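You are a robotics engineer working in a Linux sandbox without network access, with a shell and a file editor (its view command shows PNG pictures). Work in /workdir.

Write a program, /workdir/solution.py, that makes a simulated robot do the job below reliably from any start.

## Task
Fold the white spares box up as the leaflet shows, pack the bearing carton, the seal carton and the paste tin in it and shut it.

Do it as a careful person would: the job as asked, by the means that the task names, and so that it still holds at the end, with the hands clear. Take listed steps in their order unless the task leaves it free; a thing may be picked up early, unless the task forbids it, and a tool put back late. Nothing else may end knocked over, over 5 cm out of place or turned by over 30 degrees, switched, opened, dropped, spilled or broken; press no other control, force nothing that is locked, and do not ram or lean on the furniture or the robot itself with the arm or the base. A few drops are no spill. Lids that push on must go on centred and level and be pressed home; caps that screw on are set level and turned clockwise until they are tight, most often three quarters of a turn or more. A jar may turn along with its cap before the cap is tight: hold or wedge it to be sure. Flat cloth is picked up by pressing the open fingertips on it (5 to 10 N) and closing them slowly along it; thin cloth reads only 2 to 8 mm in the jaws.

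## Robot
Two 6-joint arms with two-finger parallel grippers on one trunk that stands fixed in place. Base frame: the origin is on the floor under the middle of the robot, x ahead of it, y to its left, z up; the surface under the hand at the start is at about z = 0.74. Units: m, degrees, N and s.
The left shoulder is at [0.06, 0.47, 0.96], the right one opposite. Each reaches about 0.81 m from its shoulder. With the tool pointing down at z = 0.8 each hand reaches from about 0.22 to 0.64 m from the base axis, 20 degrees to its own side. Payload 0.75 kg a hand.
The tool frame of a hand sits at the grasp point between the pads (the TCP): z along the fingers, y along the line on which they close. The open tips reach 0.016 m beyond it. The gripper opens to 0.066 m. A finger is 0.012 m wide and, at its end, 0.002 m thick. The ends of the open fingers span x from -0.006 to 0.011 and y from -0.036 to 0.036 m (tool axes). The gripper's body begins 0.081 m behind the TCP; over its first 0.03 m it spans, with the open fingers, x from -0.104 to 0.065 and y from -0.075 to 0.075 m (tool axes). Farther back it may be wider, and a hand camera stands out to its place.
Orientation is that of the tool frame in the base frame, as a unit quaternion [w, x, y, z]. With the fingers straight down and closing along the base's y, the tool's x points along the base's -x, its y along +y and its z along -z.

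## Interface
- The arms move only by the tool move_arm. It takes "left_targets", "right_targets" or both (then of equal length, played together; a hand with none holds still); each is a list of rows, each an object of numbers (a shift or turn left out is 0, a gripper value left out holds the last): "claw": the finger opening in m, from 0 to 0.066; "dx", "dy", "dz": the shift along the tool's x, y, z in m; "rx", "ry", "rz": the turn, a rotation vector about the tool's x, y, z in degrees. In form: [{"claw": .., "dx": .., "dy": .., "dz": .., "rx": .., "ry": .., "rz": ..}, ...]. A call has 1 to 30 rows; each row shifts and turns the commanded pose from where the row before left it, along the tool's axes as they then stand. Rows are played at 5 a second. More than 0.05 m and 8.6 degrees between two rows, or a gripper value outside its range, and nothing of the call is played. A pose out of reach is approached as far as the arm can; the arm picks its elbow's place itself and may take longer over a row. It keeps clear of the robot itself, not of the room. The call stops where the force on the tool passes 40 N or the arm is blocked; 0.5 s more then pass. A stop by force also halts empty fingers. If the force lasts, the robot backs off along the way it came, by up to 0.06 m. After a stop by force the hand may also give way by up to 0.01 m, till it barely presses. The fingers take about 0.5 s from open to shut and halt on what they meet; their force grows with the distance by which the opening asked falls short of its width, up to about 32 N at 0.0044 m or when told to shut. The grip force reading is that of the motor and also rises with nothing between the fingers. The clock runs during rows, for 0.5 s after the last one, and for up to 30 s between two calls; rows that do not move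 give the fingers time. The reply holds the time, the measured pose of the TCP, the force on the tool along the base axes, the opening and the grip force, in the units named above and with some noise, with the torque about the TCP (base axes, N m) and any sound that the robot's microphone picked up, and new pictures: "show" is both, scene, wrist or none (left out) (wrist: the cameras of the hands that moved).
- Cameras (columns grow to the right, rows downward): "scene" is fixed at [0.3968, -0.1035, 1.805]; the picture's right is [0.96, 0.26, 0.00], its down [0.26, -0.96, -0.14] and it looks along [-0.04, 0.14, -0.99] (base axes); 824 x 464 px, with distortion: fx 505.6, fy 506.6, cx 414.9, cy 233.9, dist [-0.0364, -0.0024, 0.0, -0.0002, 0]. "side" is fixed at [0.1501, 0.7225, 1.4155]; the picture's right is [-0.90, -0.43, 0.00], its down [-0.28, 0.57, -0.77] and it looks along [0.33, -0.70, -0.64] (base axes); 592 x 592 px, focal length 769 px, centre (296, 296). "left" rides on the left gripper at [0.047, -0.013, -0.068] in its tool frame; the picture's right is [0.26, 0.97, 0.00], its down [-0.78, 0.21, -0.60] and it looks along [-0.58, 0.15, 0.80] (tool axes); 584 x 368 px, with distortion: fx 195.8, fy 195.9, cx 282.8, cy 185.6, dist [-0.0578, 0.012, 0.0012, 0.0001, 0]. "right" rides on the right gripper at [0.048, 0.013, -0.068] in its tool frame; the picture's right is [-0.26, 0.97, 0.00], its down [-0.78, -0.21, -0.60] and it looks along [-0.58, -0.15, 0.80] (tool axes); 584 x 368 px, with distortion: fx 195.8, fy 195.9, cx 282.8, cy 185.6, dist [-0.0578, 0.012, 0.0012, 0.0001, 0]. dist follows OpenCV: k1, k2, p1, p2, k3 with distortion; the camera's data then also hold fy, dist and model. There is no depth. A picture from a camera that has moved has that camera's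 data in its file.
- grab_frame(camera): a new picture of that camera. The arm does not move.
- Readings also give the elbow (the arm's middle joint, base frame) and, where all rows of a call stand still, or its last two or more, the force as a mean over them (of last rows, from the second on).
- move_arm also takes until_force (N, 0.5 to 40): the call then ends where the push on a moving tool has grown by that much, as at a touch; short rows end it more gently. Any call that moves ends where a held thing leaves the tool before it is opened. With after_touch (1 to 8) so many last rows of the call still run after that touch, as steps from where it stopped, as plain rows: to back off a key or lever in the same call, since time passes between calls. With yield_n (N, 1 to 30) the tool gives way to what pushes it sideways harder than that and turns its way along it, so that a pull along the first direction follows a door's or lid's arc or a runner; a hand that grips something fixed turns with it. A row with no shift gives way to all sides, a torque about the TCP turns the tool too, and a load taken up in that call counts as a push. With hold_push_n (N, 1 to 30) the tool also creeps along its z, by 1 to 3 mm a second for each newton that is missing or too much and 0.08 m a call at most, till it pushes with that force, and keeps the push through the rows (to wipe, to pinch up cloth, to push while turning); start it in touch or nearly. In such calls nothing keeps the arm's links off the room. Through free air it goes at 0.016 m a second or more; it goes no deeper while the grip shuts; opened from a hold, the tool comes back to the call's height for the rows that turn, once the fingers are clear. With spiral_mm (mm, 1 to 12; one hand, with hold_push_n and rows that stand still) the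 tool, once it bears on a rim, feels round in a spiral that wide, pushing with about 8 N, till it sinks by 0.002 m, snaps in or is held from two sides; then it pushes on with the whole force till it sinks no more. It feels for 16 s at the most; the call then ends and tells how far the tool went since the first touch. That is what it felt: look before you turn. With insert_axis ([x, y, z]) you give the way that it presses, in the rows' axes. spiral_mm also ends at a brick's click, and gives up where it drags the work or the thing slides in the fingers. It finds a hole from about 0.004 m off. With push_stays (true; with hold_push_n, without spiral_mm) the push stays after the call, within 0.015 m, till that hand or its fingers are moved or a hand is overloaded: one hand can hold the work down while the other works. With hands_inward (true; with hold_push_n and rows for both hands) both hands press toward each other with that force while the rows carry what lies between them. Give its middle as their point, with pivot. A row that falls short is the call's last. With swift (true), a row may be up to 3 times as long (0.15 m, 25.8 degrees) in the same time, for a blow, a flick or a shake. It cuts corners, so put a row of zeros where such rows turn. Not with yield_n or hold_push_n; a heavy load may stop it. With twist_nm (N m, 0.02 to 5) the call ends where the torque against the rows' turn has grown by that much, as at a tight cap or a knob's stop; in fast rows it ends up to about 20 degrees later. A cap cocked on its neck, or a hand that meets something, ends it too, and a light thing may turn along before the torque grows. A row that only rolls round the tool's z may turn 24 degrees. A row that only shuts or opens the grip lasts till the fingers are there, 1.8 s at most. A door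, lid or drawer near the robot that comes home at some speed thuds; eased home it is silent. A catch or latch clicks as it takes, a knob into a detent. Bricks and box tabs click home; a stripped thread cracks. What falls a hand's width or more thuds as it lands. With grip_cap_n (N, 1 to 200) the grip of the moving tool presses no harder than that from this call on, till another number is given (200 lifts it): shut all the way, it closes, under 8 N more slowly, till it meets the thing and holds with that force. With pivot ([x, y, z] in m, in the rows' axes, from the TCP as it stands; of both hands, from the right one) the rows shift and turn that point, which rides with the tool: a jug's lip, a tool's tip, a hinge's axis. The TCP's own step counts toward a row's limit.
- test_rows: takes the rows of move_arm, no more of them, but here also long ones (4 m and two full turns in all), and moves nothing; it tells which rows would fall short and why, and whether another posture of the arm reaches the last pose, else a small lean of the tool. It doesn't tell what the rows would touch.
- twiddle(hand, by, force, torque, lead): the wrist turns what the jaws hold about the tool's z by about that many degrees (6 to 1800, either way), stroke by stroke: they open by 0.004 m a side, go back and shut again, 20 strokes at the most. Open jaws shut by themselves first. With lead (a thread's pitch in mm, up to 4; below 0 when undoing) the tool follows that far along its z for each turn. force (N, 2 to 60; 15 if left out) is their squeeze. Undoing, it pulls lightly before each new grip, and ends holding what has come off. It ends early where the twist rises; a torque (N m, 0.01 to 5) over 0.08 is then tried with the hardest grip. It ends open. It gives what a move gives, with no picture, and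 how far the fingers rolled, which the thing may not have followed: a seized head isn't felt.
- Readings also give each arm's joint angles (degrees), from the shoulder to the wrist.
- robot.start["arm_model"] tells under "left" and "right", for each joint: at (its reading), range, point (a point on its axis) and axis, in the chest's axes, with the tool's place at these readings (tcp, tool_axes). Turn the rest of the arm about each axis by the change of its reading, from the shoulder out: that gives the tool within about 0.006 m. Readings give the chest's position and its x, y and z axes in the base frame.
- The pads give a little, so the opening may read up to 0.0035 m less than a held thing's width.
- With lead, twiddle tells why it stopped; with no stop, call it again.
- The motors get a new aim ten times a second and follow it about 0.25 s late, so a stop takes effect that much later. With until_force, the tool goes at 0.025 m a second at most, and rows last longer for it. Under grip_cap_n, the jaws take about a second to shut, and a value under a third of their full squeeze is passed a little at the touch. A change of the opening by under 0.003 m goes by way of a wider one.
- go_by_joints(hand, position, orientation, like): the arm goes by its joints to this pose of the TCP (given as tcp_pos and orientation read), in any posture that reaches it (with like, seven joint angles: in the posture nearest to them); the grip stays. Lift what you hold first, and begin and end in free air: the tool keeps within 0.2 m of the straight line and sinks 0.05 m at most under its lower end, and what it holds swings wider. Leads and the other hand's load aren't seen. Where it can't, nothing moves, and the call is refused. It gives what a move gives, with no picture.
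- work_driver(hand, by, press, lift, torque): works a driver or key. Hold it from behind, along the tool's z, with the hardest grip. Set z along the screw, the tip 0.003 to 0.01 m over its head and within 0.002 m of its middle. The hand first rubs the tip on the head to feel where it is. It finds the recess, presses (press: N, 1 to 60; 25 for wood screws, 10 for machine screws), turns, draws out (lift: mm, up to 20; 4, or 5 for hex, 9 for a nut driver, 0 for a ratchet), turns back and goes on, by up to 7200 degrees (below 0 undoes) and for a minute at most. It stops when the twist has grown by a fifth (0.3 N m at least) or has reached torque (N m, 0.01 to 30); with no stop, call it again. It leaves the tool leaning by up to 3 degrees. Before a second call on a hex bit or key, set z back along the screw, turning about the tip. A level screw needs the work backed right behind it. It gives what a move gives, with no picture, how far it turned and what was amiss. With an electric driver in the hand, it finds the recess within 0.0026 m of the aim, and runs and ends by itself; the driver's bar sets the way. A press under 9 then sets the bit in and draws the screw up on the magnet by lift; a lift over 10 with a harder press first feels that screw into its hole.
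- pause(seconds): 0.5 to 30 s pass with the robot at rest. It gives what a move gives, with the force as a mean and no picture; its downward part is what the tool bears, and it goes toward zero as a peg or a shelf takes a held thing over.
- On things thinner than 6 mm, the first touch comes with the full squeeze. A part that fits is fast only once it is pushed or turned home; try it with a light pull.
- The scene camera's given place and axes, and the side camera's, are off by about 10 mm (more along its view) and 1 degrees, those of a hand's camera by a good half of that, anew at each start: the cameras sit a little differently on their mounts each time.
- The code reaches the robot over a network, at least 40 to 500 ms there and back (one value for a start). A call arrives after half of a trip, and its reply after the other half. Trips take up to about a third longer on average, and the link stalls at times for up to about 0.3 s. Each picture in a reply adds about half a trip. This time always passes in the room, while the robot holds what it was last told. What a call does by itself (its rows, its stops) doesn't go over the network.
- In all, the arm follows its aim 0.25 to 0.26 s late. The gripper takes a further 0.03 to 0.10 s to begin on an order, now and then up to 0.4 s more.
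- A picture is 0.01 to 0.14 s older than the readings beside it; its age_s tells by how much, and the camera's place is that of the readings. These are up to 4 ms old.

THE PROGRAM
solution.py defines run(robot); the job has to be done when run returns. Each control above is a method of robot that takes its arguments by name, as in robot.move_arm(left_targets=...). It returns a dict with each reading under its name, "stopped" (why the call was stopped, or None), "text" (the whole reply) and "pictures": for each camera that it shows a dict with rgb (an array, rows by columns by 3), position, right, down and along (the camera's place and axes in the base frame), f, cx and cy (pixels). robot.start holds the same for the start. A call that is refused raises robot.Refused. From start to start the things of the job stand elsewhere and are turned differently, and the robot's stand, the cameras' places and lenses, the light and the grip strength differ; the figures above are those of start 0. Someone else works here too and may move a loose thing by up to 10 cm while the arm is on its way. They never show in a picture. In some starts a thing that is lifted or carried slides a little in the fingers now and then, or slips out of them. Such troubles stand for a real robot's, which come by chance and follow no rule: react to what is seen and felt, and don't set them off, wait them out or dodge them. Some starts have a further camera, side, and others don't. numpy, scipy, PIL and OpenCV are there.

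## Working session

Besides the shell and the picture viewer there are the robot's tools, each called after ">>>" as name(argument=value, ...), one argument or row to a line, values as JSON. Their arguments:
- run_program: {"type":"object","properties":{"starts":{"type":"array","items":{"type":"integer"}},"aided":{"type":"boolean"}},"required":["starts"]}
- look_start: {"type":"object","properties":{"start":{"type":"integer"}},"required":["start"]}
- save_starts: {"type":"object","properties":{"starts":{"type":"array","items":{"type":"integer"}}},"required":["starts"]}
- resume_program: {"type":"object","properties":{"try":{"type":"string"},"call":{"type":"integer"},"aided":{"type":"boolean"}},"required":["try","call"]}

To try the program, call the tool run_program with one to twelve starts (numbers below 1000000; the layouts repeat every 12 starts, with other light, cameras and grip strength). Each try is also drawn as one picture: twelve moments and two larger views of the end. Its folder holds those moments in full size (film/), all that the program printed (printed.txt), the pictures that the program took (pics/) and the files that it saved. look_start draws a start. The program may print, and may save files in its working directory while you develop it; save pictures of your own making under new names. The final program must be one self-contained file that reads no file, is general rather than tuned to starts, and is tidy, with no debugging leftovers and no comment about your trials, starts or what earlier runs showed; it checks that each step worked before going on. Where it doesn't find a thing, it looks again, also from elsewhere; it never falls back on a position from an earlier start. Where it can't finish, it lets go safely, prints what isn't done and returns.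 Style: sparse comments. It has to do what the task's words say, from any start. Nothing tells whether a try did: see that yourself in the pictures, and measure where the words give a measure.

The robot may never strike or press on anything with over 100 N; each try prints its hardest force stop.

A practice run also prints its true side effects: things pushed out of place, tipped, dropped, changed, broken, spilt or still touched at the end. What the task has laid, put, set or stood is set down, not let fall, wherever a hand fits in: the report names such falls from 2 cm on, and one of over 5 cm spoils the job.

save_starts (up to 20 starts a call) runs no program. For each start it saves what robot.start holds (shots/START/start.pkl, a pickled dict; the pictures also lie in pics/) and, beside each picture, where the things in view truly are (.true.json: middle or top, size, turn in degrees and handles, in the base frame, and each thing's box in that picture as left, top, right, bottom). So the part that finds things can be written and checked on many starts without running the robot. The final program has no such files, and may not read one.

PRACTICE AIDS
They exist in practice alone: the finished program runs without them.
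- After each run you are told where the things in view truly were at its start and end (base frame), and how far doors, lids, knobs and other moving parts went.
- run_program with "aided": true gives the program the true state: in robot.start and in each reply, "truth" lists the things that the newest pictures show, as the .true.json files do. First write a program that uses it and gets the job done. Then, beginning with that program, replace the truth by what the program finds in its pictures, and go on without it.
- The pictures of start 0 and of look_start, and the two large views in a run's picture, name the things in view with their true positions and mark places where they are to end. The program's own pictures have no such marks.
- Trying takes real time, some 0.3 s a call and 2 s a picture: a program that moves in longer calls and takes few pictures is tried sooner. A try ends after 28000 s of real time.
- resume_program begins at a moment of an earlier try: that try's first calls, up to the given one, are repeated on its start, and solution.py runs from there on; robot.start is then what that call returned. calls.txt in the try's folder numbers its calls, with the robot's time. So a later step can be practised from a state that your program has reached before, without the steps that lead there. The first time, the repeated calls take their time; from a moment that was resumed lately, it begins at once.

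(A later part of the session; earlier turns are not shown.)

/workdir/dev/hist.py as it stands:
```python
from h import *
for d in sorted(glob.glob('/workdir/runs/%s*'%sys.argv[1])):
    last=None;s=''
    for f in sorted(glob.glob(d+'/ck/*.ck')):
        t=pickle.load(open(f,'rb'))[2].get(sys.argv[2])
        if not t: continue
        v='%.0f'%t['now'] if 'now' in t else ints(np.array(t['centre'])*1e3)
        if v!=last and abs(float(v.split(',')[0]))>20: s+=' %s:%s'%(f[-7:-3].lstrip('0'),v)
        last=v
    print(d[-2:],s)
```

```bash
cd /workdir; cat runs/058_start119/log.txt | cut -c1-420; echo; tail -n 8 runs/059_start104/log.txt | cut -c1-420; dev/py dev/hist.py 058 leaflet; dev/a -r 057 | cut -c1-200 | grep -v "^$" | grep -v "paste tin) 0\|lid flap is not\|row 7" | head -70
```

```text
resumed /workdir/runs/057_start119/ck/1174.ck

## fold_lid t=0 => 421,-113,-11  0.68/0 => 421,-112,-11  0.67/15 (ck 1188) 
## pack_all t=2457 
1191 paste tin 0.91 655,-193,0 err -1,1,0; 
1191 paste tin R 655,-193,0 414,-148,289 32 72: 
1195 paste tin 0.83 655,-192,0 err -2,1,0;  o42 e0,1,-1 F18 |  o42 e0,1,1 F14 | 
1209 paste tin 0.89 415,-147,0 err -1,-1,0; => 421,-113,-11  0.68/359 (ck 1215) 
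1218 seal carton 0.91 368,-596,212 err 0,3,2; 
1218 seal carton R 368,-596,212 390,-88,169 0 73: 
1222 seal carton 0.76 367,-598,212 err 0,1,2;  o44 e0,-1,0 F4 |  o44 e0,1,2 F16 | 
1240 seal carton 0.87 392,-87,170 err -1,-1,2; => 421,-113,-11  0.68/356 (ck 1246) 
1249 bearing carton 0.90 272,-645,29 err 1,3,2; 
1249 bearing carton R 272,-645,29 461,-104,169 8 73: 
1253 bearing carton 0.80 276,-647,29 err 4,1,2;  o33 e1,-1,0 F2 |  o33 e0,1,1 F17 | 
1271 bearing carton 0.87 464,-102,170 err 0,1,2; => 421,-113,-11  0.68/355 (ck 1277) 
## close t=2639 
1277 lid R 0: T85 I94 L59 o3 e0,-3,1 F16 | => 422,-112,-11  0.66/210 (ck 1302) 
1302 lid R 0,0,-1: T85 I94 B12 L63 o0 e3,-2,-1 F10 | B7 L70 o0 e4,2,0 F3 | B12 o0 e2,0,0 F10 | B23 L58 b2,5,1 o0 e4,-1,-1 F16 | B52 L39 b3,7,2 o0 e7,2,10 F12 | B76 b3,7,2 o0 e6,6,13 F8 | B88 L24 b3,7,2 o0 e6,5,12 F4 | => 425,-109,-8 B28 L50 0.73/193   !!TRUE 0,-2,0 B41 L34 (ck 1347) 
1347 lid R 0: T84 I95 B90 L36 Wn92 K56 b3,5,0 o61 e1,3,0 F9 | L41 b-2,5,-3 o62 e0,4,6 F6 | L66 b-3,3,-2 o62 e-1,0,2 F10 | K68 b-2,3,-2 o0 e0,3,-4 F19 | K104 b-2,4,-2 o0 e0,-3,-2 F4 | B86 L81 K119 b0,11,-1 o62 e1,3,0 F9 | B90 b1,11,-1 o61 e2,4,4 F20 | L91 K89 b1,12,-1 o0 e1,-1,-2 F18 | L93 K87 b1,12,-1 o62 e0,3,-4 F16 | => 425,-104,-9 B94 L88 0.55/13   !!TRUE -1,-7,0 L94 => 425,-103,-9  0.56/21   !!TRUE -1,-6,0 L94 (c
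DONE n=1408 t=2865 real=300 cpu=20 Sn90 Sf90 Efn90 Eff90 Ebn90 Ebf90 F90 T84 I95 B89 L94 Wn92 Wf91 K86

1050 bearing carton 0.79 642,-264,174 err 1,-2,0;  o33 e-1,1,-3 F17 |  o33 e1,2,1 F11 | 
1069 bearing carton 0.87 467,-88,168 err 1,-3,0; => 425,-102,-12  0.69/298 (ck 1075) 
## close t=1999 
1075 lid R 0: L62 o2 e1,-2,2 F14 | => 426,-102,-11  0.69/177 (ck 1099) 
1099 lid R 0,0,1: B11 L64 o0 e3,-1,1 F8 | B6 L71 o0 e-1,1,-1 F6 | L74 o0 e0,0,0 F9 | B17 L66 b1,6,2 o0 e7,-2,0 F16 | B48 b2,8,2 o0 e8,3,14 F15 | B72 L56 b2,8,2 o0 e7,7,18 F11 | B84 L47 b2,8,2 o0 e6,6,16 F6 | => 429,-97,-9 B35 L44 0.77/138   !!TRUE 0,-1,0 L38 (ck 1143) 
1143 slide R 420,-125,-11:  o2 e0,2,-1 F12 | => 421,-122,-10 B24 L52 0.77/100   !!TRUE 1,-2,0 B37 L37 (ck 1162) 
1162 lid R 0: B90 L38 Wn90 K64 b2,4,0 o62 e0,4,0 F9 | L42 b-2,5,-2 o62 e0,4,4 F7 | B87 L71 o62 e1,-2,0 F8 | K67 o0 e0,3,-2 F14 | K104 o0 e-1,-5,1 F9 | B90 K122 b1,12,0 o62 e4,7,6 F12 | L74 b2,13,0 o62 e4,6,8 F23 | B88 L92 K88 b-2,12,1 o0 e1,0,-2 F16 |  b-2,12,1 o62 e0,3,-4 F13 | => 419,-117,-9 B92 0.71/14   !!TRUE 0,-8,0 L95 (ck 1214) 
DONE n=1214 t=2248 real=348 cpu=18 Sn90 Sf90 Efn90 Eff90 Ebn90 Ebf90 F89 T88 I91 B88 L95 Wn90 Wf92 K85
19  1188:648,-481,873
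== /workdir/runs/057_start104
349 side- L 162 => 375,-166,-24 Sn76 0.67/78 !!TRUE 0,-1,0 Efn-18 Ebn-18 #372 
641 TROUBLE the front wall is not locked (no arm can get at the front wall) 0.00 ; => 394,-182,-23 0.82/115 #647 
 [685] stopped in row 4 (left hand): the held thing left the tool
 [884] stopped in row 4 (right hand): the force on the tool passed its limit at 40 N (the readings are from after the stop)
885 TROUBLE a lid wing is not up (an arm was stopped in row 4 (right hand): the force on the tool passed its limit at 40 N) 0.00 ; => 480,-125,-13 Wn93 0.71/63 #893 
FAILED fold_lid: a spare is in the way (no arm can move the paste tin) n=1001 t=1840 real=1360 cpu=89 Sn89 Sf89 Efn90 Eff90 Ebn91 Ebf91 F89 T89 I90 Wn91 Wf94
== /workdir/runs/057_start116
344 side+ R 162 => 373,-170,-23 Sf76 0.75/58 !!TRUE 0,-1,0 Eff-17 Ebf-17 #369 
395 side- L 162 => 372,-170,-24 Sn79 0.67/98 !!TRUE 0,-1,0 Efn-24 Ebn-24 #418 
565 TROUBLE an ear is not in (no arm can get at the back ear-) 0.00 ; => 372,-167,-24 0.75/37 #571 
 [910] stopped in row 3 (right hand): the held thing left the tool
 [1010] stopped in row 1 (right hand): the held thing left the tool
1059 TROUBLE a spare is far off (the seal carton is not where it was) 0.00 ; => 420,-117,-11 0.64/317 #1066 
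1116 lid R 0,10,1 => 424,-103,-10 B28 L55 0.55/109 !!TRUE 1,5,0 B38 L46 => 424,-104,-10 Ebn89 B32 L52 0.56/196 !!TRUE 2,4,0 B38 L46 #1174 => 424,-103,-10 0.55/0 !!TRUE 2,5,0 B38 L46 => 424,-103,-10 0.
1223 paste tin 0.84 420,-138,0 err 2,-3,0; => 424,-104,-10 0.55/256 !!TRUE 1,4,0 Ebf92 #1230 
1254 seal carton 0.81 393,-78,351 err 1,-3,0; => 424,-100,-11 0.56/240 !!TRUE 2,4,0 Ebf92 #1261 
1285 bearing carton 0.85 464,-87,170 err 0,-2,0; => 424,-100,-11 0.55/237 !!TRUE 2,4,0 Ebf92 => 424,-100,-11 0.54/324 !!TRUE 2,4,0 Ebf92 => 424,-101,-11 0.55/434 !!TRUE 2,4,0 Ebf92 #1312 
1312 lid R 0 => 420,-101,-13 B92 0.60/15 !!TRUE 0,-8,0 L95 #1366 
== /workdir/runs/057_start119
526 TROUBLE an ear is not in (no arm can get at the back ear-) 0.00 ; => 365,-169,-26 0.61/31 #532 
 [842] stopped in row 21 (left hand): the held thing left the tool
 [843] stopped (left hand): the held thing left the tool
977 TROUBLE a lid wing is not up (no arm can get at the wing-) 0.00 ; => 400,-134,-17 0.76/74 #983 
 [1031] stopped in row 3 (right hand): the held thing left the tool
 [1162] stopped in row 1 (right hand): the held thing left the tool
1272 lid R 0,0,-1 => 427,-111,-10 B59 L18 0.70/153 !!TRUE 0,-2,0 B42 L37 #1316 => 427,-110,-9 0.71/0 !!TRUE 0,-1,0 B42 L37 => 427,-110,-9 Wf97 0.73/15 !!TRUE 0,-1,0 B42 L37 Wf91 #1330 
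1361 seal carton 0.85 422,-146,261 err -1,0,3; => 428,-111,-9 0.76/320 !!TRUE 1,-2,0 B42 L37 Wf91 #1368 
1399 bearing carton 0.81 399,-85,351 err 0,-1,1; => 424,-109,-9 0.75/326 !!TRUE 0,-2,0 B42 L37 Wf91 #1406 
FAILED pack_all: there is no place where the arms can get at the box n=1419 t=2887 real=2130 cpu=191 Sn90 Sf89 Efn90 Eff90 Ebn91 Ebf90 F90 T84 I95 B42 L37 Wn94 Wf91 K57
== /workdir/runs/057_start128
181 slide R 390,-160,-20 => 389,-160,-21 0.88/37 !!TRUE 0,-1,0 Sn31 #201 l 7 0.88 0,0,0; r 7 0.88 0,0,0; 
 [661] stopped in row 19 (left hand): the held thing left the tool
980 TROUBLE a spare is far off (the seal carton is not where it was) 0.00 ; => 422,-121,-11 0.77/291 #987 
994 TROUBLE a spare is far off (the seal carton is not where it was) 0.00 ; => 422,-121,-11 0.77/288 #1001 
1026 lid R 0,10,1 => 421,-112,-9 B29 L50 0.81/127 !!TRUE 0,-2,0 B40 L38 #1076 => 421,-109,-10 Ebf84 0.78/10 !!TRUE 1,2,0 B40 L38 #1082 
1103 paste tin 0.87 415,-147,0 err 1,-4,0; => 420,-112,-10 0.79/248 !!TRUE 0,-1,0 B40 L38 #1110 
1139 bearing carton 0.78 390,-86,171 err 3,-3,1; => 422,-111,-10 0.79/252 !!TRUE 0,-1,0 B39 L37 #1146 
1152 TROUBLE a spare is not packed (no arm can move the seal carton) 0.00 ; => 422,-111,-10 0.79/244 !!TRUE 0,-1,0 B39 L37 #1159 
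1159 slide R 440,-145,-11 => 440,-146,-10 0.78/105 !!TRUE 0,-2,0 B37 L37 #1175 
1197 seal carton 0.87 482,-139,350 err 2,-4,0; => 441,-145,-10 0.78/272 !!TRUE 0,-2,0 L37 #1204 
1204 lid R 0 => 440,-145,-11 B93 L89 0.77/16 !!TRUE 0,-7,0 L94 #1256 
== /workdir/runs/057_start131
 [79] stopped in row 4 (right hand): the held thing left the tool
80 TROUBLE a spare is in the way (an arm was stopped in row 4 (right hand): the held thing left the tool) 0.00 ; => 411,-268,-45 0.12/0 !!TRUE 218,300,26 => 411,-268,-45 0.13/0 !!TRUE 218,300,26 => 41
FAILED fold_sides: the box cannot be made out n=107 t=226 real=180 cpu=16 
== /workdir/runs/057_start140
95 TROUBLE a spare is in the way (the seal carton is not where it was) 0.00 ; => 386,-273,-34 0.76/400 #102 
 [609] stopped in row 19 (left hand): the held thing left the tool
 [610] stopped (left hand): the held thing left the tool
1048 lid R 0,10,1 => 435,-102,-7 L42 0.79/145 #1096 => 436,-99,-8 Ebf85 0.71/0 !!TRUE 1,3,-1 => 436,-96,-7 0.67/0 !!TRUE 1,5,0 => 436,-96,-7 0.66/0 !!TRUE 1,5,0 Ebf88 #1121 
1121 slide R 420,-125,-11: !!PEEK True -1,-5,0 o2 e0,1,-1 F12 | => 419,-130,-11 Ebf86 0.78/136 #1139 
1169 paste tin 0.89 414,-165,0 err 0,-3,0; => 418,-131,-11 Ebf88 0.53/254 !!TRUE 0,-2,-1 B28 => 418,-131,-11 0.52/378 !!TRUE 0,-2,0 B28 => 418,-131,-11 0.57/519 #1196 
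1203 TROUBLE a spare is not packed (the seal carton is not where it was) 0.00 ; => 418,-131,-11 B30 0.78/363 #1213 
1276 lid R 0 => 418,-128,-11 B93 L89 0.66/14 !!TRUE 0,-7,0 L94 #1328 
== /workdir/runs/057_start143
293 side- L 162 => 370,-160,-30 Sn79 0.67/76 !!TRUE 0,0,0 Efn-27 Ebn-27 #316 
467 TROUBLE an ear is not in (no arm can get at the back ear-) 0.00 ; => 374,-161,-28 0.72/21 #473 
 [811] stopped in row 3 (right hand): the held thing left the tool
 [915] stopped in row 1 (right hand): the held thing left the tool
979 TROUBLE a spare is far off (no arm can move the seal carton) 0.00 ; => 441,-115,-10 0.63/294 #985 
988 TROUBLE a spare is far off (no arm can move the seal carton) 0.00 ; => 441,-115,-10 0.63/293 #994 
997 TROUBLE a spare is far off (no arm can move the bearing carton) 0.00 ; => 441,-115,-10 0.63/292 #1003 
1006 TROUBLE a spare is far off (no arm can move the bearing carton) 0.00 ; => 441,-115,-10 0.63/292 #1012 
1154 TROUBLE a spare is not packed (the seal carton is not where it was) 0.00 ; => 419,-125,-11 0.71/248 #1164 
1233 lid R 0 => 416,-119,-12 B92 0.69/12 !!TRUE 0,-7,0 L95 #1284 
== /workdir/runs/057_start152
65 TROUBLE a spare is in the way (the bearing carton is not where it was) 0.00 ; => 387,-273,-34 0.80/342 #72 
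339 side+ R 162 => 368,-155,-21 Sf76 0.66/79 !!TRUE 0,-1,0 Eff-18 Ebf-18 #364 
687 TROUBLE the front wall is not locked (no arm can get at the front wall) 0.00 ; => 398,-178,-23 F3 0.82/112 #693 
```

```bash
cd /workdir && cp -r src src_060
```

```text
(no output)
```

>>> run_program(
  starts=[176,188,200,167,179,191,168,169,170,171,174,175],
  aided=true,
)

```text
start 176: the program ran to its end; ended at 2205 s after 1219 calls; force stops 0; side effects: none; picture: runs/060_start176/film.png
truly, at the start (base frame, m): white spares box middle [0.392, -0.271, 0.741], turned 146.0 degrees; bearing carton middle [0.469, 0.014, 0.749], turned -126.0 degrees; white spares box inside top [0.391, -0.273, 0.743], turned 146.0 degrees; seal carton middle [0.519, -0.046, 0.749], turned -6.0 degrees; paste tin middle [0.382, -0.023, 0.749], turned 176.0 degrees; box leaflet middle [0.504, -0.549, 0.873], turned -131.0 degrees; white spares box left back ear middle [0.425, -0.422, 0.741], turned to 0.0 degrees (shut 90.0, open 0.0); white spares box left side middle [0.485, -0.334, 0.741], turned to 0.0 degrees (shut 90.0, open 0.0); white spares box back wall middle [0.332, -0.36, 0.741], turned to -0.0 degrees (shut 90.0, open 0.0); white spares box left lid wing middle [0.358, -0.504, 0.741], turned to 0.0 degrees (shut 90.0, open 0.0); white spares box lid middle [0.275, -0.445, 0.741], turned to 0.0 degrees (shut 90.0, open 0.0); white spares box left front ear middle [0.545, -0.245, 0.741], turned to -0.0 degrees (shut 90.0, open 0.0); white spares box right front ear middle [0.359, -0.119, 0.741], turned to -0.0 degrees (shut 90.0, open 0.0); white spares box front wall middle [0.452, -0.182, 0.741], turned to -0.0 degrees (shut 90.0, open 0.0);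 white spares box right back ear middle [0.24, -0.297, 0.741], turned to 0.0 degrees (shut 90.0, open 0.0); white spares box right side middle [0.299, -0.209, 0.741], turned to 0.0 degrees (shut 90.0, open 0.0)
truly, at the end (base frame, m): white spares box middle [0.432, -0.104, 0.741], turned 169.0 degrees; bearing carton middle [0.471, -0.088, 0.752], turned 170.0 degrees; white spares box inside top [0.432, -0.106, 0.743], turned 169.0 degrees; seal carton middle [0.398, -0.074, 0.752], turned -10.0 degrees; paste tin middle [0.426, -0.138, 0.752], turned 76.0 degrees; box leaflet middle [0.506, -0.551, 0.873], turned -131.0 degrees; white spares box back wall middle [0.417, -0.185, 0.767], turned to 87.7 degrees (shut 90.0, open 0.0); white spares box right back ear middle [0.361, -0.17, 0.767], turned to 90.0 degrees (shut 90.0, open 0.0); white spares box left back ear middle [0.475, -0.192, 0.767], turned to 90.0 degrees (shut 90.0, open 0.0); white spares box lid middle [0.431, -0.111, 0.79], turned to 94.3 degrees (shut 90.0, open 0.0); white spares box right lid wing middle [0.352, -0.094, 0.77], turned to 94.1 degrees (shut 90.0, open 0.0); white spares box right side middle [0.347, -0.088, 0.767], turned to 89.7 degrees (shut 90.0, open 0.0)
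truly, parts that move: white spares box left back ear turns from 90 (shut) to 0 (open) degrees: 0 at the start, -77.6 to 166.3 on the way, 90 at the end; white spares box left side turns from 90 (shut) to 0 (open) degrees: 0 at the start, 0 to 161 on the way, 89.7 at the end; white spares box back wall turns from 90 (shut) to 0 (open) degrees: -0 at the start, -1.3 to 90.5 on the way, 87.7 at the end; white spares box left lid wing turns from 90 (shut) to 0 (open) degrees: 0 at the start, 0 to 170 on the way, 93.2 at the end; white spares box lid turns from 90 (shut) to 0 (open) degrees: 0 at the start, -0.3 to 94.3 on the way, 94.3 at the end; white spares box left front ear turns from 90 (shut) to 0 (open) degrees: -0 at the start, -77.7 to 165.9 on the way, 89.6 at the end; white spares box right front ear turns from 90 (shut) to 0 (open) degrees: -0 at the start, -71.6 to 164.5 on the way, 89.6 at the end; white spares box front wall turns from 90 (shut) to 0 (open) degrees: -0 at the start, -5.1 to 90.6 on the way, 89.5 at the end
DONE n=1219 t=2204 real=1943 cpu=61 Sn90 Sf90 Efn90 Eff90 Ebn90 Ebf90 F90 T93 I86 B88 L94 Wn94 Wf93 K85

start 188: the program ran to its end; ended at 2520 s after 1132 calls; force stops 3, the hardest at 40 N; side effects: none; picture: runs/060_start188/film.png
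truly, at the start (base frame, m): white spares box middle [0.392, -0.271, 0.741], turned 146.0 degrees; bearing carton middle [0.469, 0.014, 0.749], turned -126.0 degrees; white spares box inside top [0.391, -0.273, 0.743], turned 146.0 degrees; seal carton middle [0.519, -0.046, 0.749], turned -6.0 degrees; paste tin middle [0.382, -0.023, 0.749], turned 176.0 degrees; white spares box left side middle [0.485, -0.334, 0.741], turned to 0.0 degrees (shut 90.0, open 0.0); white spares box front wall middle [0.452, -0.182, 0.741], turned to -0.0 degrees (shut 90.0, open 0.0); white spares box back wall middle [0.332, -0.36, 0.741], turned to -0.0 degrees (shut 90.0, open 0.0); white spares box left front ear middle [0.545, -0.245, 0.741], turned to -0.0 degrees (shut 90.0, open 0.0); white spares box right front ear middle [0.359, -0.119, 0.741], turned to -0.0 degrees (shut 90.0, open 0.0); white spares box wall top middle [0.468, -0.158, 0.741], turned to -0.0 degrees (shut 90.0, open 0.0); white spares box left back ear middle [0.425, -0.422, 0.741], turned to 0.0 degrees (shut 90.0, open 0.0); white spares box right side middle [0.299, -0.209, 0.741], turned to 0.0 degrees (shut 90.0, open 0.0); white spares box inner wall middle [0.484, -0.135, 0.741], turned to -0.0 degrees (shut 90.0, open 0.0); box leaflet middle [0.504, -0.549, 0.873], turned -131.0 degrees; white spares box right back ear middle [0.24, -0.297, 0.741], turned to 0.0 degrees (shut 90.0, open 0.0)
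truly, at the end (base frame, m): white spares box middle [0.425, -0.092, 0.741], turned 172.0 degrees; bearing carton middle [0.467, -0.077, 0.752], turned 172.0 degrees; white spares box inside top [0.425, -0.093, 0.743], turned 172.0 degrees; seal carton middle [0.385, -0.065, 0.752], turned -10.0 degrees; paste tin middle [0.42, -0.128, 0.752], turned 78.0 degrees; box leaflet middle [0.507, -0.552, 0.873], turned -131.0 degrees; white spares box back wall middle [0.413, -0.173, 0.767], turned to 88.8 degrees (shut 90.0, open 0.0); white spares box right back ear middle [0.356, -0.161, 0.767], turned to 89.5 degrees (shut 90.0, open 0.0); white spares box left back ear middle [0.472, -0.178, 0.767], turned to 89.5 degrees (shut 90.0, open 0.0); white spares box lid middle [0.424, -0.098, 0.789], turned to 93.7 degrees (shut 90.0, open 0.0); white spares box right lid wing middle [0.346, -0.084, 0.77], turned to 96.9 degrees (shut 90.0, open 0.0)
truly, parts that move: white spares box left side turns from 90 (shut) to 0 (open) degrees: 0 at the start, 0 to 160.7 on the way, 89.6 at the end; white spares box front wall turns from 90 (shut) to 0 (open) degrees: -0 at the start, -10.3 to 90.7 on the way, 89.4 at the end; white spares box back wall turns from 90 (shut) to 0 (open) degrees: -0 at the start, -1.6 to 90.5 on the way, 88.8 at the end; white spares box left front ear turns from 90 (shut) to 0 (open) degrees: -0 at the start, -76.5 to 166.3 on the way, 89.6 at the end; white spares box right front ear turns from 90 (shut) to 0 (open) degrees: -0 at the start, -61 to 166.7 on the way, 89.6 at the end; white spares box wall top turns from 90 (shut) to 0 (open) degrees: -0 at the start, -0.4 to 91.6 on the way, 89.6 at the end; white spares box left back ear turns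 from 90 (shut) to 0 (open) degrees: 0 at the start, -76.5 to 166.5 on the way, 89.5 at the end; white spares box right side turns from 90 (shut) to 0 (open) degrees: 0 at the start, 0 to 158 on the way, 89.6 at the end
DONE n=1132 t=2519 real=2022 cpu=57 Sn90 Sf90 Efn90 Eff90 Ebn90 Ebf90 F89 T90 I90 B89 L94 Wn97 Wf95 K86

start 200: the program ran to its end; ended at 2394 s after 1148 calls; force stops 0; side effects: none; picture: runs/060_start200/film.png
truly, at the start (base frame, m): white spares box middle [0.392, -0.271, 0.741], turned 146.0 degrees; bearing carton middle [0.469, 0.014, 0.749], turned -126.0 degrees; white spares box inside top [0.391, -0.273, 0.743], turned 146.0 degrees; seal carton middle [0.519, -0.046, 0.749], turned -6.0 degrees; paste tin middle [0.382, -0.023, 0.749], turned 176.0 degrees; white spares box left side middle [0.485, -0.334, 0.741], turned to 0.0 degrees (shut 90.0, open 0.0); white spares box back wall middle [0.332, -0.36, 0.741], turned to -0.0 degrees (shut 90.0, open 0.0); white spares box left back ear middle [0.425, -0.422, 0.741], turned to 0.0 degrees (shut 90.0, open 0.0); white spares box front wall middle [0.452, -0.182, 0.741], turned to -0.0 degrees (shut 90.0, open 0.0); white spares box left front ear middle [0.545, -0.245, 0.741], turned to -0.0 degrees (shut 90.0, open 0.0); white spares box right side middle [0.299, -0.209, 0.741], turned to 0.0 degrees (shut 90.0, open 0.0); box leaflet middle [0.504, -0.549, 0.873], turned -131.0 degrees; white spares box right back ear middle [0.24, -0.297, 0.741], turned to 0.0 degrees (shut 90.0, open 0.0); white spares box wall top middle [0.468, -0.158, 0.741], turned to -0.0 degrees (shut 90.0, open 0.0); white spares box lid middle [0.275, -0.445, 0.741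], turned to 0.0 degrees (shut 90.0, open 0.0); white spares box left lid wing middle [0.358, -0.504, 0.741], turned to 0.0 degrees (shut 90.0, open 0.0)
truly, at the end (base frame, m): white spares box middle [0.433, -0.094, 0.741], turned 171.0 degrees; bearing carton middle [0.475, -0.076, 0.752], turned 172.0 degrees; white spares box inside top [0.433, -0.096, 0.743], turned 171.0 degrees; seal carton middle [0.396, -0.062, 0.752], turned -9.0 degrees; paste tin middle [0.43, -0.133, 0.752], turned 77.0 degrees; box leaflet middle [0.51, -0.554, 0.873], turned -132.0 degrees; white spares box back wall middle [0.421, -0.176, 0.767], turned to 87.7 degrees (shut 90.0, open 0.0); white spares box right back ear middle [0.364, -0.162, 0.767], turned to 89.6 degrees (shut 90.0, open 0.0); white spares box left back ear middle [0.479, -0.181, 0.767], turned to 89.6 degrees (shut 90.0, open 0.0); white spares box lid middle [0.432, -0.101, 0.789], turned to 94.8 degrees (shut 90.0, open 0.0); white spares box right lid wing middle [0.353, -0.086, 0.769], turned to 93.8 degrees (shut 90.0, open 0.0)
truly, parts that move: white spares box left side turns from 90 (shut) to 0 (open) degrees: 0 at the start, 0 to 160.7 on the way, 89.7 at the end; white spares box back wall turns from 90 (shut) to 0 (open) degrees: -0 at the start, -2.1 to 90.5 on the way, 87.7 at the end; white spares box left back ear turns from 90 (shut) to 0 (open) degrees: 0 at the start, -76.2 to 165.8 on the way, 89.6 at the end; white spares box front wall turns from 90 (shut) to 0 (open) degrees: -0 at the start, -8.2 to 90.8 on the way, 89.4 at the end; white spares box left front ear turns from 90 (shut) to 0 (open) degrees: -0 at the start, -76.3 to 163.1 on the way, 89.6 at the end; white spares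 box right side turns from 90 (shut) to 0 (open) degrees: 0 at the start, 0 to 159.7 on the way, 89.7 at the end; white spares box right back ear turns from 90 (shut) to 0 (open) degrees: 0 at the start, -73.9 to 166.1 on the way, 89.6 at the end; white spares box wall top turns from 90 (shut) to 0 (open) degrees: -0 at the start, -0.4 to 90.7 on the way, 88.2 at the end
DONE n=1148 t=2393 real=1958 cpu=59 Sn90 Sf90 Efn90 Eff90 Ebn90 Ebf90 F89 T88 I91 B88 L95 Wn94 Wf94 K85

start 167: the program ran to its end; ended at 2862 s after 1267 calls; force stops 0; side effects: none; picture: runs/060_start167/film.png
truly, at the start (base frame, m): white spares box middle [0.415, -0.267, 0.741], turned 136.0 degrees; bearing carton middle [0.502, 0.026, 0.749], turned -152.0 degrees; white spares box inside top [0.414, -0.268, 0.743], turned 136.0 degrees; seal carton middle [0.371, -0.051, 0.749], turned -148.0 degrees; paste tin middle [0.639, -0.153, 0.749], turned 106.0 degrees; white spares box left back ear middle [0.42, -0.421, 0.741], turned to 0.0 degrees (shut 90.0, open 0.0); white spares box back wall middle [0.34, -0.343, 0.741], turned to -0.0 degrees (shut 90.0, open 0.0); white spares box left lid wing middle [0.339, -0.49, 0.741], turned to 0.0 degrees (shut 90.0, open 0.0); white spares box lid middle [0.269, -0.416, 0.741], turned to 0.0 degrees (shut 90.0, open 0.0); white spares box right front ear middle [0.41, -0.111, 0.741], turned to -0.0 degrees (shut 90.0, open 0.0); white spares box left side middle [0.495, -0.345, 0.741], turned to 0.0 degrees (shut 90.0, open 0.0); white spares box right back ear middle [0.26, -0.264, 0.741], turned to 0.0 degrees (shut 90.0, open 0.0); white spares box right lid wing middle [0.194, -0.347, 0.741], turned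 to 0.0 degrees (shut 90.0, open 0.0); white spares box lid flap middle [0.2, -0.486, 0.741], turned to 0.0 degrees (shut 90.0, open 0.0); box leaflet middle [0.644, -0.479, 0.873], turned -117.0 degrees; white spares box right side middle [0.335, -0.188, 0.741], turned to 0.0 degrees (shut 90.0, open 0.0)
truly, at the end (base frame, m): white spares box middle [0.442, -0.09, 0.741], turned 174.0 degrees; bearing carton middle [0.482, -0.076, 0.752], turned 174.0 degrees; white spares box inside top [0.442, -0.092, 0.743], turned 174.0 degrees; seal carton middle [0.407, -0.064, 0.752], turned 173.0 degrees; paste tin middle [0.437, -0.126, 0.752], turned 8.0 degrees; push cap middle [-0.01, -0.704, 0.746], turned -135.0 degrees; push cap middle [-0.074, -0.64, 0.746], turned -135.0 degrees
truly, parts that move: white spares box left back ear turns from 90 (shut) to 0 (open) degrees: 0 at the start, -77.2 to 167 on the way, 89.5 at the end; white spares box back wall turns from 90 (shut) to 0 (open) degrees: -0 at the start, -1.4 to 90.5 on the way, 87.7 at the end; white spares box left lid wing turns from 90 (shut) to 0 (open) degrees: 0 at the start, 0 to 164.6 on the way, 91.4 at the end; white spares box lid turns from 90 (shut) to 0 (open) degrees: 0 at the start, -0.3 to 94.8 on the way, 94.8 at the end; white spares box right front ear turns from 90 (shut) to 0 (open) degrees: -0 at the start, -62.4 to 165.9 on the way, 89.6 at the end; white spares box left side turns from 90 (shut) to 0 (open) degrees: 0 at the start, 0 to 160.9 on the way, 89.7 at the end; white spares box right back ear turns from 90 (shut) to 0 (open) degrees: 0 at the start, -70 to 167.8 on the way, 89.5 at the end; white spares box right lid wing turns from 90 (shut) to 0 (open) degrees: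 0 at the start, 0 to 166.5 on the way, 92.7 at the end
DONE n=1267 t=2860 real=2293 cpu=72 Sn90 Sf90 Efn90 Eff90 Ebn90 Ebf90 F89 T90 I89 B88 L95 Wn93 Wf91 K85

start 179: the program ran to its end; ended at 2441 s after 1177 calls; force stops 1, the hardest at 40 N; side effects: none; picture: runs/060_start179/film.png
truly, at the start (base frame, m): white spares box middle [0.415, -0.267, 0.741], turned 136.0 degrees; bearing carton middle [0.502, 0.026, 0.749], turned -152.0 degrees; white spares box inside top [0.414, -0.268, 0.743], turned 136.0 degrees; seal carton middle [0.371, -0.051, 0.749], turned -148.0 degrees; paste tin middle [0.639, -0.154, 0.749], turned 106.0 degrees; white spares box right front ear middle [0.41, -0.112, 0.741], turned to -0.0 degrees (shut 90.0, open 0.0); white spares box right side middle [0.335, -0.188, 0.741], turned to 0.0 degrees (shut 90.0, open 0.0); white spares box left back ear middle [0.42, -0.421, 0.741], turned to 0.0 degrees (shut 90.0, open 0.0); white spares box back wall middle [0.34, -0.343, 0.741], turned to -0.0 degrees (shut 90.0, open 0.0); white spares box left side middle [0.495, -0.345, 0.741], turned to 0.0 degrees (shut 90.0, open 0.0); white spares box left lid wing middle [0.339, -0.49, 0.741], turned to 0.0 degrees (shut 90.0, open 0.0); white spares box right back ear middle [0.26, -0.265, 0.741], turned to 0.0 degrees (shut 90.0, open 0.0); white spares box lid middle [0.268, -0.416, 0.741], turned to 0.0 degrees (shut 90.0, open 0.0); box leaflet middle [0.644, -0.479, 0.873], turned -117.0 degrees; white spares box front wall middle [0.49, -0.19, 0.741], turned to -0.0 degrees (shut 90.0, open 0.0); white spares box wall top middle [0.51, -0.17, 0.741], turned to -0.0 degrees (shut 90.0, open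 0.0)
truly, at the end (base frame, m): white spares box middle [0.446, -0.097, 0.741], turned 172.0 degrees; bearing carton middle [0.488, -0.086, 0.752], turned 172.0 degrees; white spares box inside top [0.445, -0.098, 0.743], turned 172.0 degrees; seal carton middle [0.409, -0.073, 0.752], turned 172.0 degrees; paste tin middle [0.44, -0.132, 0.752], turned 8.0 degrees; box leaflet middle [0.644, -0.479, 0.873], turned -117.0 degrees; white spares box right back ear middle [0.377, -0.166, 0.767], turned to 89.7 degrees (shut 90.0, open 0.0); white spares box back wall middle [0.435, -0.178, 0.767], turned to 89.3 degrees (shut 90.0, open 0.0); white spares box left back ear middle [0.493, -0.182, 0.767], turned to 89.6 degrees (shut 90.0, open 0.0); white spares box lid middle [0.445, -0.102, 0.789], turned to 93.2 degrees (shut 90.0, open 0.0); white spares box right lid wing middle [0.366, -0.089, 0.77], turned to 94.5 degrees (shut 90.0, open 0.0); white spares box right side middle [0.36, -0.085, 0.767], turned to 89.5 degrees (shut 90.0, open 0.0)
truly, parts that move: white spares box right front ear turns from 90 (shut) to 0 (open) degrees: -0 at the start, -60.3 to 164.6 on the way, 89.6 at the end; white spares box right side turns from 90 (shut) to 0 (open) degrees: 0 at the start, 0 to 156.4 on the way, 89.5 at the end; white spares box left back ear turns from 90 (shut) to 0 (open) degrees: 0 at the start, -78.9 to 165.2 on the way, 89.6 at the end; white spares box back wall turns from 90 (shut) to 0 (open) degrees: -0 at the start, -1.7 to 90.6 on the way, 89.3 at the end; white spares box left side turns from 90 (shut) to 0 (open) degrees: 0 at the start, 0 to 161.4 on the way, 89.5 at the end; white spares box left lid wing turns from 90 (shut) to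 0 (open) degrees: 0 at the start, 0 to 166.2 on the way, 90.5 at the end; white spares box right back ear turns from 90 (shut) to 0 (open) degrees: 0 at the start, -65.3 to 164.3 on the way, 89.7 at the end; white spares box lid turns from 90 (shut) to 0 (open) degrees: 0 at the start, -0.4 to 93.2 on the way, 93.2 at the end
DONE n=1177 t=2439 real=2023 cpu=65 Sn90 Sf90 Efn90 Eff90 Ebn90 Ebf90 F89 T90 I90 B89 L93 Wn94 Wf90 K87

start 191: the program ran to its end; ended at 2423 s after 1191 calls; force stops 1, the hardest at 40 N; side effects: none; picture: runs/060_start191/film.png
truly, at the start (base frame, m): white spares box middle [0.415, -0.267, 0.741], turned 136.0 degrees; bearing carton middle [0.502, 0.026, 0.749], turned -152.0 degrees; white spares box inside top [0.414, -0.268, 0.743], turned 136.0 degrees; seal carton middle [0.371, -0.051, 0.749], turned -148.0 degrees; paste tin middle [0.639, -0.154, 0.749], turned 106.0 degrees; white spares box back wall middle [0.34, -0.343, 0.741], turned to -0.0 degrees (shut 90.0, open 0.0); white spares box right front ear middle [0.41, -0.112, 0.741], turned to -0.0 degrees (shut 90.0, open 0.0); white spares box right back ear middle [0.26, -0.265, 0.741], turned to 0.0 degrees (shut 90.0, open 0.0); white spares box right side middle [0.335, -0.188, 0.741], turned to 0.0 degrees (shut 90.0, open 0.0); white spares box left back ear middle [0.42, -0.421, 0.741], turned to 0.0 degrees (shut 90.0, open 0.0); white spares box lid middle [0.268, -0.416, 0.741], turned to 0.0 degrees (shut 90.0, open 0.0); white spares box left side middle [0.495, -0.345, 0.741], turned to 0.0 degrees (shut 90.0, open 0.0); white spares box right lid wing middle [0.194, -0.347, 0.741], turned to 0.0 degrees (shut 90.0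, open 0.0); white spares box left lid wing middle [0.339, -0.49, 0.741], turned to 0.0 degrees (shut 90.0, open 0.0); white spares box front wall middle [0.49, -0.19, 0.741], turned to -0.0 degrees (shut 90.0, open 0.0); white spares box wall top middle [0.51, -0.17, 0.741], turned to -0.0 degrees (shut 90.0, open 0.0)
truly, at the end (base frame, m): white spares box middle [0.435, -0.094, 0.741], turned 174.0 degrees; bearing carton middle [0.472, -0.08, 0.752], turned 173.0 degrees; white spares box inside top [0.435, -0.096, 0.743], turned 174.0 degrees; seal carton middle [0.4, -0.073, 0.752], turned 173.0 degrees; paste tin middle [0.432, -0.127, 0.752], turned 7.0 degrees; push cap middle [-0.011, -0.704, 0.746], turned -135.0 degrees
truly, parts that move: white spares box back wall turns from 90 (shut) to 0 (open) degrees: -0 at the start, -1.8 to 90.6 on the way, 87.6 at the end; white spares box right front ear turns from 90 (shut) to 0 (open) degrees: -0 at the start, -61.4 to 166 on the way, 89.6 at the end; white spares box right back ear turns from 90 (shut) to 0 (open) degrees: 0 at the start, -69 to 166.4 on the way, 90.1 at the end; white spares box right side turns from 90 (shut) to 0 (open) degrees: 0 at the start, 0 to 158.2 on the way, 89.6 at the end; white spares box left back ear turns from 90 (shut) to 0 (open) degrees: 0 at the start, -75.6 to 165.6 on the way, 89.9 at the end; white spares box lid turns from 90 (shut) to 0 (open) degrees: 0 at the start, -0.4 to 93 on the way, 93 at the end; white spares box left side turns from 90 (shut) to 0 (open) degrees: 0 at the start, 0 to 160.6 on the way, 89.6 at the end; white spares box right lid wing turns from 90 (shut) to 0 (open) degrees: 0 at the start, -0.3 to 169.9 on the way, 94.1 at the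 end
DONE n=1191 t=2422 real=2102 cpu=65 Sn90 Sf90 Efn90 Eff90 Ebn90 Ebf90 F89 T90 I90 B88 L93 Wn94 Wf96 K87

start 168: the program ran to its end; ended at 1953 s after 1057 calls; force stops 2, the hardest at 40 N; side effects: none; picture: runs/060_start168/film.png
truly, at the start (base frame, m): white spares box middle [0.364, -0.027, 0.741], turned 179.0 degrees; bearing carton middle [0.414, 0.277, 0.749], turned -27.0 degrees; white spares box inside top [0.364, -0.029, 0.743], turned 179.0 degrees; seal carton middle [0.561, 0.343, 0.749], turned -151.0 degrees; paste tin middle [0.335, 0.239, 0.749], turned -33.0 degrees; white spares box right side middle [0.252, -0.025, 0.741], turned to 0.0 degrees (shut 90.0, open 0.0); white spares box right front ear middle [0.254, 0.083, 0.741], turned to -0.0 degrees (shut 90.0, open 0.0); white spares box right back ear middle [0.25, -0.131, 0.741], turned to 0.0 degrees (shut 90.0, open 0.0); white spares box inner wall middle [0.368, 0.138, 0.741], turned to -0.0 degrees (shut 90.0, open 0.0); white spares box front wall middle [0.366, 0.08, 0.741], turned to -0.0 degrees (shut 90.0, open 0.0); white spares box back wall middle [0.362, -0.134, 0.741], turned to -0.0 degrees (shut 90.0, open 0.0); white spares box wall top middle [0.367, 0.109, 0.741], turned to -0.0 degrees (shut 90.0, open 0.0); white spares box left side middle [0.476, -0.029, 0.741], turned to 0.0 degrees (shut 90.0, open 0.0); white spares box left front ear middle [0.478, 0.078, 0.741], turned to -0.0 degrees (shut 90.0, open 0.0); white spares box right lid wing middle [0.258, -0.237, 0.741], turned to 0.0 degrees (shut 90.0, open 0.0); white spares box left back ear middle [0.474, -0.136, 0.741], turned to 0.0 degrees (shut 90.0, open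 0.0)
truly, at the end (base frame, m): white spares box middle [0.404, 0.006, 0.741], turned -177.0 degrees; bearing carton middle [0.44, 0.034, 0.752], turned -177.0 degrees; white spares box inside top [0.404, 0.005, 0.743], turned -177.0 degrees; seal carton middle [0.365, 0.025, 0.752], turned -178.0 degrees; paste tin middle [0.407, -0.027, 0.752], turned -119.0 degrees; push cap middle [0.35, -0.555, 0.746], turned -90.0 degrees; push cap middle [0.44, -0.555, 0.746], turned -90.0 degrees; axle nut middle [0.395, -0.615, 0.747], turned -90.0 degrees; bumper roller middle [0.305, -0.63, 0.749], turned -90.0 degrees; sealed bearing middle [0.395, -0.69, 0.744], turned -90.0 degrees; drive wheel middle [0.51, -0.65, 0.761], turned -90.0 degrees; axle spacer middle [0.305, -0.705, 0.744], turned -90.0 degrees; white spares box wall top middle [0.399, 0.085, 0.792], turned to 91.4 degrees (shut 90.0, open 0.0); white spares box front wall middle [0.399, 0.088, 0.767], turned to 89.4 degrees (shut 90.0, open 0.0); white spares box right front ear middle [0.342, 0.081, 0.767], turned to 89.6 degrees (shut 90.0, open 0.0)
truly, parts that move: white spares box right side turns from 90 (shut) to 0 (open) degrees: 0 at the start, 0 to 161.3 on the way, 89.5 at the end; white spares box right front ear turns from 90 (shut) to 0 (open) degrees: -0 at the start, -78.8 to 165.8 on the way, 89.6 at the end; white spares box right back ear turns from 90 (shut) to 0 (open) degrees: 0 at the start, -78.8 to 167.3 on the way, 89.6 at the end; white spares box inner wall turns from 90 (shut) to 0 (open) degrees: -0 at the start, -0.1 to 110.5 on the way, 87.8 at the end; white spares box front wall turns from 90 (shut) to 0 (open) degrees: -0 at the start, -3.6 to 90.6 on the way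, 89.4 at the end; white spares box back wall turns from 90 (shut) to 0 (open) degrees: -0 at the start, -1.4 to 90.5 on the way, 89.5 at the end; white spares box wall top turns from 90 (shut) to 0 (open) degrees: -0 at the start, -0.5 to 94 on the way, 91.4 at the end; white spares box left side turns from 90 (shut) to 0 (open) degrees: 0 at the start, 0 to 161.3 on the way, 89.5 at the end
DONE n=1057 t=1952 real=1696 cpu=61 Sn90 Sf90 Efn90 Eff90 Ebn90 Ebf90 F89 T91 I88 B90 L93 Wn96 Wf96 K87

start 169: the program ran to its end; ended at 2187 s after 964 calls; force stops 1, the hardest at 40 N; side effects: none; picture: runs/060_start169/film.png
truly, at the start (base frame, m): white spares box middle [0.471, -0.048, 0.741], turned 180.0 degrees; bearing carton middle [0.398, 0.26, 0.749], turned -40.0 degrees; white spares box inside top [0.471, -0.05, 0.743], turned 180.0 degrees; seal carton middle [0.528, 0.232, 0.749], turned -94.0 degrees; paste tin middle [0.629, 0.236, 0.749], turned 45.0 degrees; white spares box right side middle [0.359, -0.047, 0.741], turned to 0.0 degrees (shut 90.0, open 0.0); white spares box right front ear middle [0.36, 0.06, 0.741], turned to -0.0 degrees (shut 90.0, open 0.0); white spares box right back ear middle [0.358, -0.154, 0.741], turned to 0.0 degrees (shut 90.0, open 0.0); white spares box front wall middle [0.472, 0.059, 0.741], turned to -0.0 degrees (shut 90.0, open 0.0); white spares box back wall middle [0.47, -0.155, 0.741], turned to -0.0 degrees (shut 90.0, open 0.0); white spares box wall top middle [0.472, 0.088, 0.741], turned to -0.0 degrees (shut 90.0, open 0.0); white spares box inner wall middle [0.472, 0.116, 0.741], turned to -0.0 degrees (shut 90.0, open 0.0); white spares box right lid wing middle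 [0.368, -0.26, 0.741], turned to 0.0 degrees (shut 90.0, open 0.0); white spares box left side middle [0.583, -0.049, 0.741], turned to 0.0 degrees (shut 90.0, open 0.0); white spares box lid middle [0.469, -0.257, 0.741], turned to 0.0 degrees (shut 90.0, open 0.0); white spares box left front ear middle [0.584, 0.059, 0.741], turned to -0.0 degrees (shut 90.0, open 0.0)
truly, at the end (base frame, m): white spares box middle [0.422, 0.003, 0.741], turned -179.0 degrees; bearing carton middle [0.462, 0.027, 0.752], turned -178.0 degrees; white spares box inside top [0.422, 0.001, 0.743], turned -179.0 degrees; seal carton middle [0.379, 0.02, 0.752], turned -179.0 degrees; paste tin middle [0.425, -0.034, 0.752], turned -15.0 degrees; push cap middle [0.4, -0.555, 0.746], turned -90.0 degrees; bumper roller middle [0.355, -0.63, 0.749], turned -90.0 degrees; push cap middle [0.49, -0.555, 0.746], turned -90.0 degrees; axle nut middle [0.445, -0.615, 0.747], turned -90.0 degrees; axle spacer middle [0.355, -0.705, 0.744], turned -90.0 degrees; sealed bearing middle [0.445, -0.69, 0.744], turned -90.0 degrees; drive wheel middle [0.56, -0.65, 0.761], turned -90.0 degrees; white spares box wall top middle [0.42, 0.081, 0.792], turned to 91.5 degrees (shut 90.0, open 0.0)
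truly, parts that move: white spares box right side turns from 90 (shut) to 0 (open) degrees: 0 at the start, 0 to 161.6 on the way, 89.5 at the end; white spares box right front ear turns from 90 (shut) to 0 (open) degrees: -0 at the start, -78.8 to 165.6 on the way, 89.6 at the end; white spares box right back ear turns from 90 (shut) to 0 (open) degrees: 0 at the start, -78.9 to 165.3 on the way, 89.4 at the end; white spares box front wall turns from 90 (shut) to 0 (open) degrees: -0 at the start, -4.1 to 90.5 on the way, 89.4 at the end; white spares box back wall turns from 90 (shut) to 0 (open) degrees: -0 at the start, -1.4 to 90.5 on the way, 87.5 at the end; white spares box wall top turns from 90 (shut) to 0 (open) degrees: -0 at the start, -0.5 to 93.9 on the way, 91.5 at the end; white spares box inner wall turns from 90 (shut) to 0 (open) degrees: -0 at the start, -0 to 112.8 on the way, 87.7 at the end; white spares box right lid wing turns from 90 (shut) to 0 (open) degrees: 0 at the start, 0 to 165 on the way, 92.3 at the end
DONE n=964 t=2186 real=1752 cpu=49 Sn90 Sf90 Efn90 Eff90 Ebn89 Ebf89 F89 T92 I88 B88 L92 Wn92 Wf92 K87

start 170: the program ran to its end; ended at 1897 s after 1015 calls; force stops 0; side effects: none; picture: runs/060_start170/film.png
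truly, at the start (base frame, m): white spares box middle [0.374, -0.029, 0.741], turned -174.0 degrees; bearing carton middle [0.389, 0.273, 0.749], turned 165.0 degrees; white spares box inside top [0.374, -0.031, 0.743], turned -174.0 degrees; seal carton middle [0.638, 0.282, 0.749], turned 22.0 degrees; paste tin middle [0.286, 0.217, 0.749], turned -175.0 degrees; white spares box right side middle [0.262, -0.04, 0.741], turned to 0.0 degrees (shut 90.0, open 0.0); white spares box right front ear middle [0.252, 0.067, 0.741], turned to -0.0 degrees (shut 90.0, open 0.0); white spares box front wall middle [0.363, 0.077, 0.741], turned to -0.0 degrees (shut 90.0, open 0.0); white spares box right back ear middle [0.273, -0.147, 0.741], turned to 0.0 degrees (shut 90.0, open 0.0); white spares box wall top middle [0.36, 0.106, 0.741], turned to -0.0 degrees (shut 90.0, open 0.0); white spares box back wall middle [0.385, -0.136, 0.741], turned to -0.0 degrees (shut 90.0, open 0.0); white spares box inner wall middle [0.358, 0.135, 0.741], turned to -0.0 degrees (shut 90.0, open 0.0); white spares box left side middle [0.485, -0.018, 0.741], turned to 0.0 degrees (shut 90.0, open 0.0); white spares box left front ear middle [0.475, 0.089, 0.741], turned to -0.0 degrees (shut 90.0, open 0.0); white spares box left back ear middle [0.496, -0.124, 0.741], turned to 0.0 degrees (shut 90.0, open 0.0); white spares box right lid wing middle [0.294, -0.251, 0.741], turned to 0.0 degrees (shut 90.0, open 0.0)
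truly, at the end (base frame, m): white spares box middle [0.408, 0.01, 0.741], turned -177.0 degrees; bearing carton middle [0.444, 0.034, 0.752], turned 3.0 degrees; white spares box inside top [0.409, 0.008, 0.743], turned -177.0 degrees; seal carton middle [0.369, 0.023, 0.752], turned 3.0 degrees; paste tin middle [0.412, -0.028, 0.752], turned -52.0 degrees; push cap middle [0.35, -0.555, 0.746], turned -90.0 degrees; push cap middle [0.44, -0.555, 0.746], turned -90.0 degrees; axle nut middle [0.395, -0.615, 0.747], turned -90.0 degrees; bumper roller middle [0.305, -0.63, 0.749], turned -90.0 degrees; sealed bearing middle [0.395, -0.69, 0.744], turned -90.0 degrees; drive wheel middle [0.51, -0.65, 0.761], turned -90.0 degrees; axle spacer middle [0.305, -0.705, 0.744], turned -90.0 degrees; white spares box wall top middle [0.404, 0.088, 0.793], turned to 85.5 degrees (shut 90.0, open 0.0); white spares box front wall middle [0.404, 0.091, 0.767], turned to 89.5 degrees (shut 90.0, open 0.0); white spares box right front ear middle [0.347, 0.085, 0.767], turned to 89.6 degrees (shut 90.0, open 0.0); small idler gear middle [0.315, -0.795, 0.746], turned -90.0 degrees
truly, parts that move: white spares box right side turns from 90 (shut) to 0 (open) degrees: 0 at the start, 0 to 161.4 on the way, 89.5 at the end; white spares box right front ear turns from 90 (shut) to 0 (open) degrees: -0 at the start, -78.9 to 165.9 on the way, 89.6 at the end; white spares box front wall turns from 90 (shut) to 0 (open) degrees: -0 at the start, -3.6 to 90.7 on the way, 89.5 at the end; white spares box right back ear turns from 90 (shut) to 0 (open) degrees: 0 at the start, -78.9 to 166.1 on the way, 89.6 at the end; white spares box wall top turns from 90 (shut) to 0 (open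) degrees: -0 at the start, -0.4 to 88.3 on the way, 85.5 at the end; white spares box back wall turns from 90 (shut) to 0 (open) degrees: -0 at the start, -1.2 to 90.5 on the way, 90 at the end; white spares box inner wall turns from 90 (shut) to 0 (open) degrees: -0 at the start, -0 to 135.3 on the way, 93.7 at the end; white spares box left side turns from 90 (shut) to 0 (open) degrees: 0 at the start, 0 to 161.9 on the way, 89.5 at the end
DONE n=1015 t=1896 real=1584 cpu=53 Sn90 Sf90 Efn90 Eff90 Ebn90 Ebf90 F90 T86 I94 B90 L92 Wn94 Wf90 K88

start 171: the program ran to its end; ended at 2050 s after 1110 calls; force stops 0; side effects: none; picture: runs/060_start171/film.png
truly, at the start (base frame, m): white spares box middle [0.447, -0.062, 0.741], turned 164.0 degrees; bearing carton middle [0.562, 0.274, 0.749], turned 118.0 degrees; white spares box inside top [0.446, -0.064, 0.743], turned 164.0 degrees; seal carton middle [0.468, 0.205, 0.749], turned 175.0 degrees; paste tin middle [0.324, 0.279, 0.749], turned 82.0 degrees; white spares box right side middle [0.339, -0.031, 0.741], turned to 0.0 degrees (shut 90.0, open 0.0); white spares box right back ear middle [0.309, -0.133, 0.741], turned to 0.0 degrees (shut 90.0, open 0.0); white spares box right front ear middle [0.37, 0.073, 0.741], turned to -0.0 degrees (shut 90.0, open 0.0); white spares box back wall middle [0.416, -0.165, 0.741], turned to -0.0 degrees (shut 90.0, open 0.0); white spares box front wall middle [0.477, 0.041, 0.741], turned to -0.0 degrees (shut 90.0, open 0.0); white spares box right lid wing middle [0.289, -0.237, 0.741], turned to 0.0 degrees (shut 90.0, open 0.0); white spares box wall top middle [0.485, 0.068, 0.741], turned to -0.0 degrees (shut 90.0, open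 0.0); white spares box inner wall middle [0.493, 0.096, 0.741], turned to -0.0 degrees (shut 90.0, open 0.0); white spares box lid middle [0.387, -0.263, 0.741], turned to 0.0 degrees (shut 90.0, open 0.0); white spares box left side middle [0.554, -0.094, 0.741], turned to 0.0 degrees (shut 90.0, open 0.0); white spares box left back ear middle [0.524, -0.196, 0.741], turned to 0.0 degrees (shut 90.0, open 0.0)
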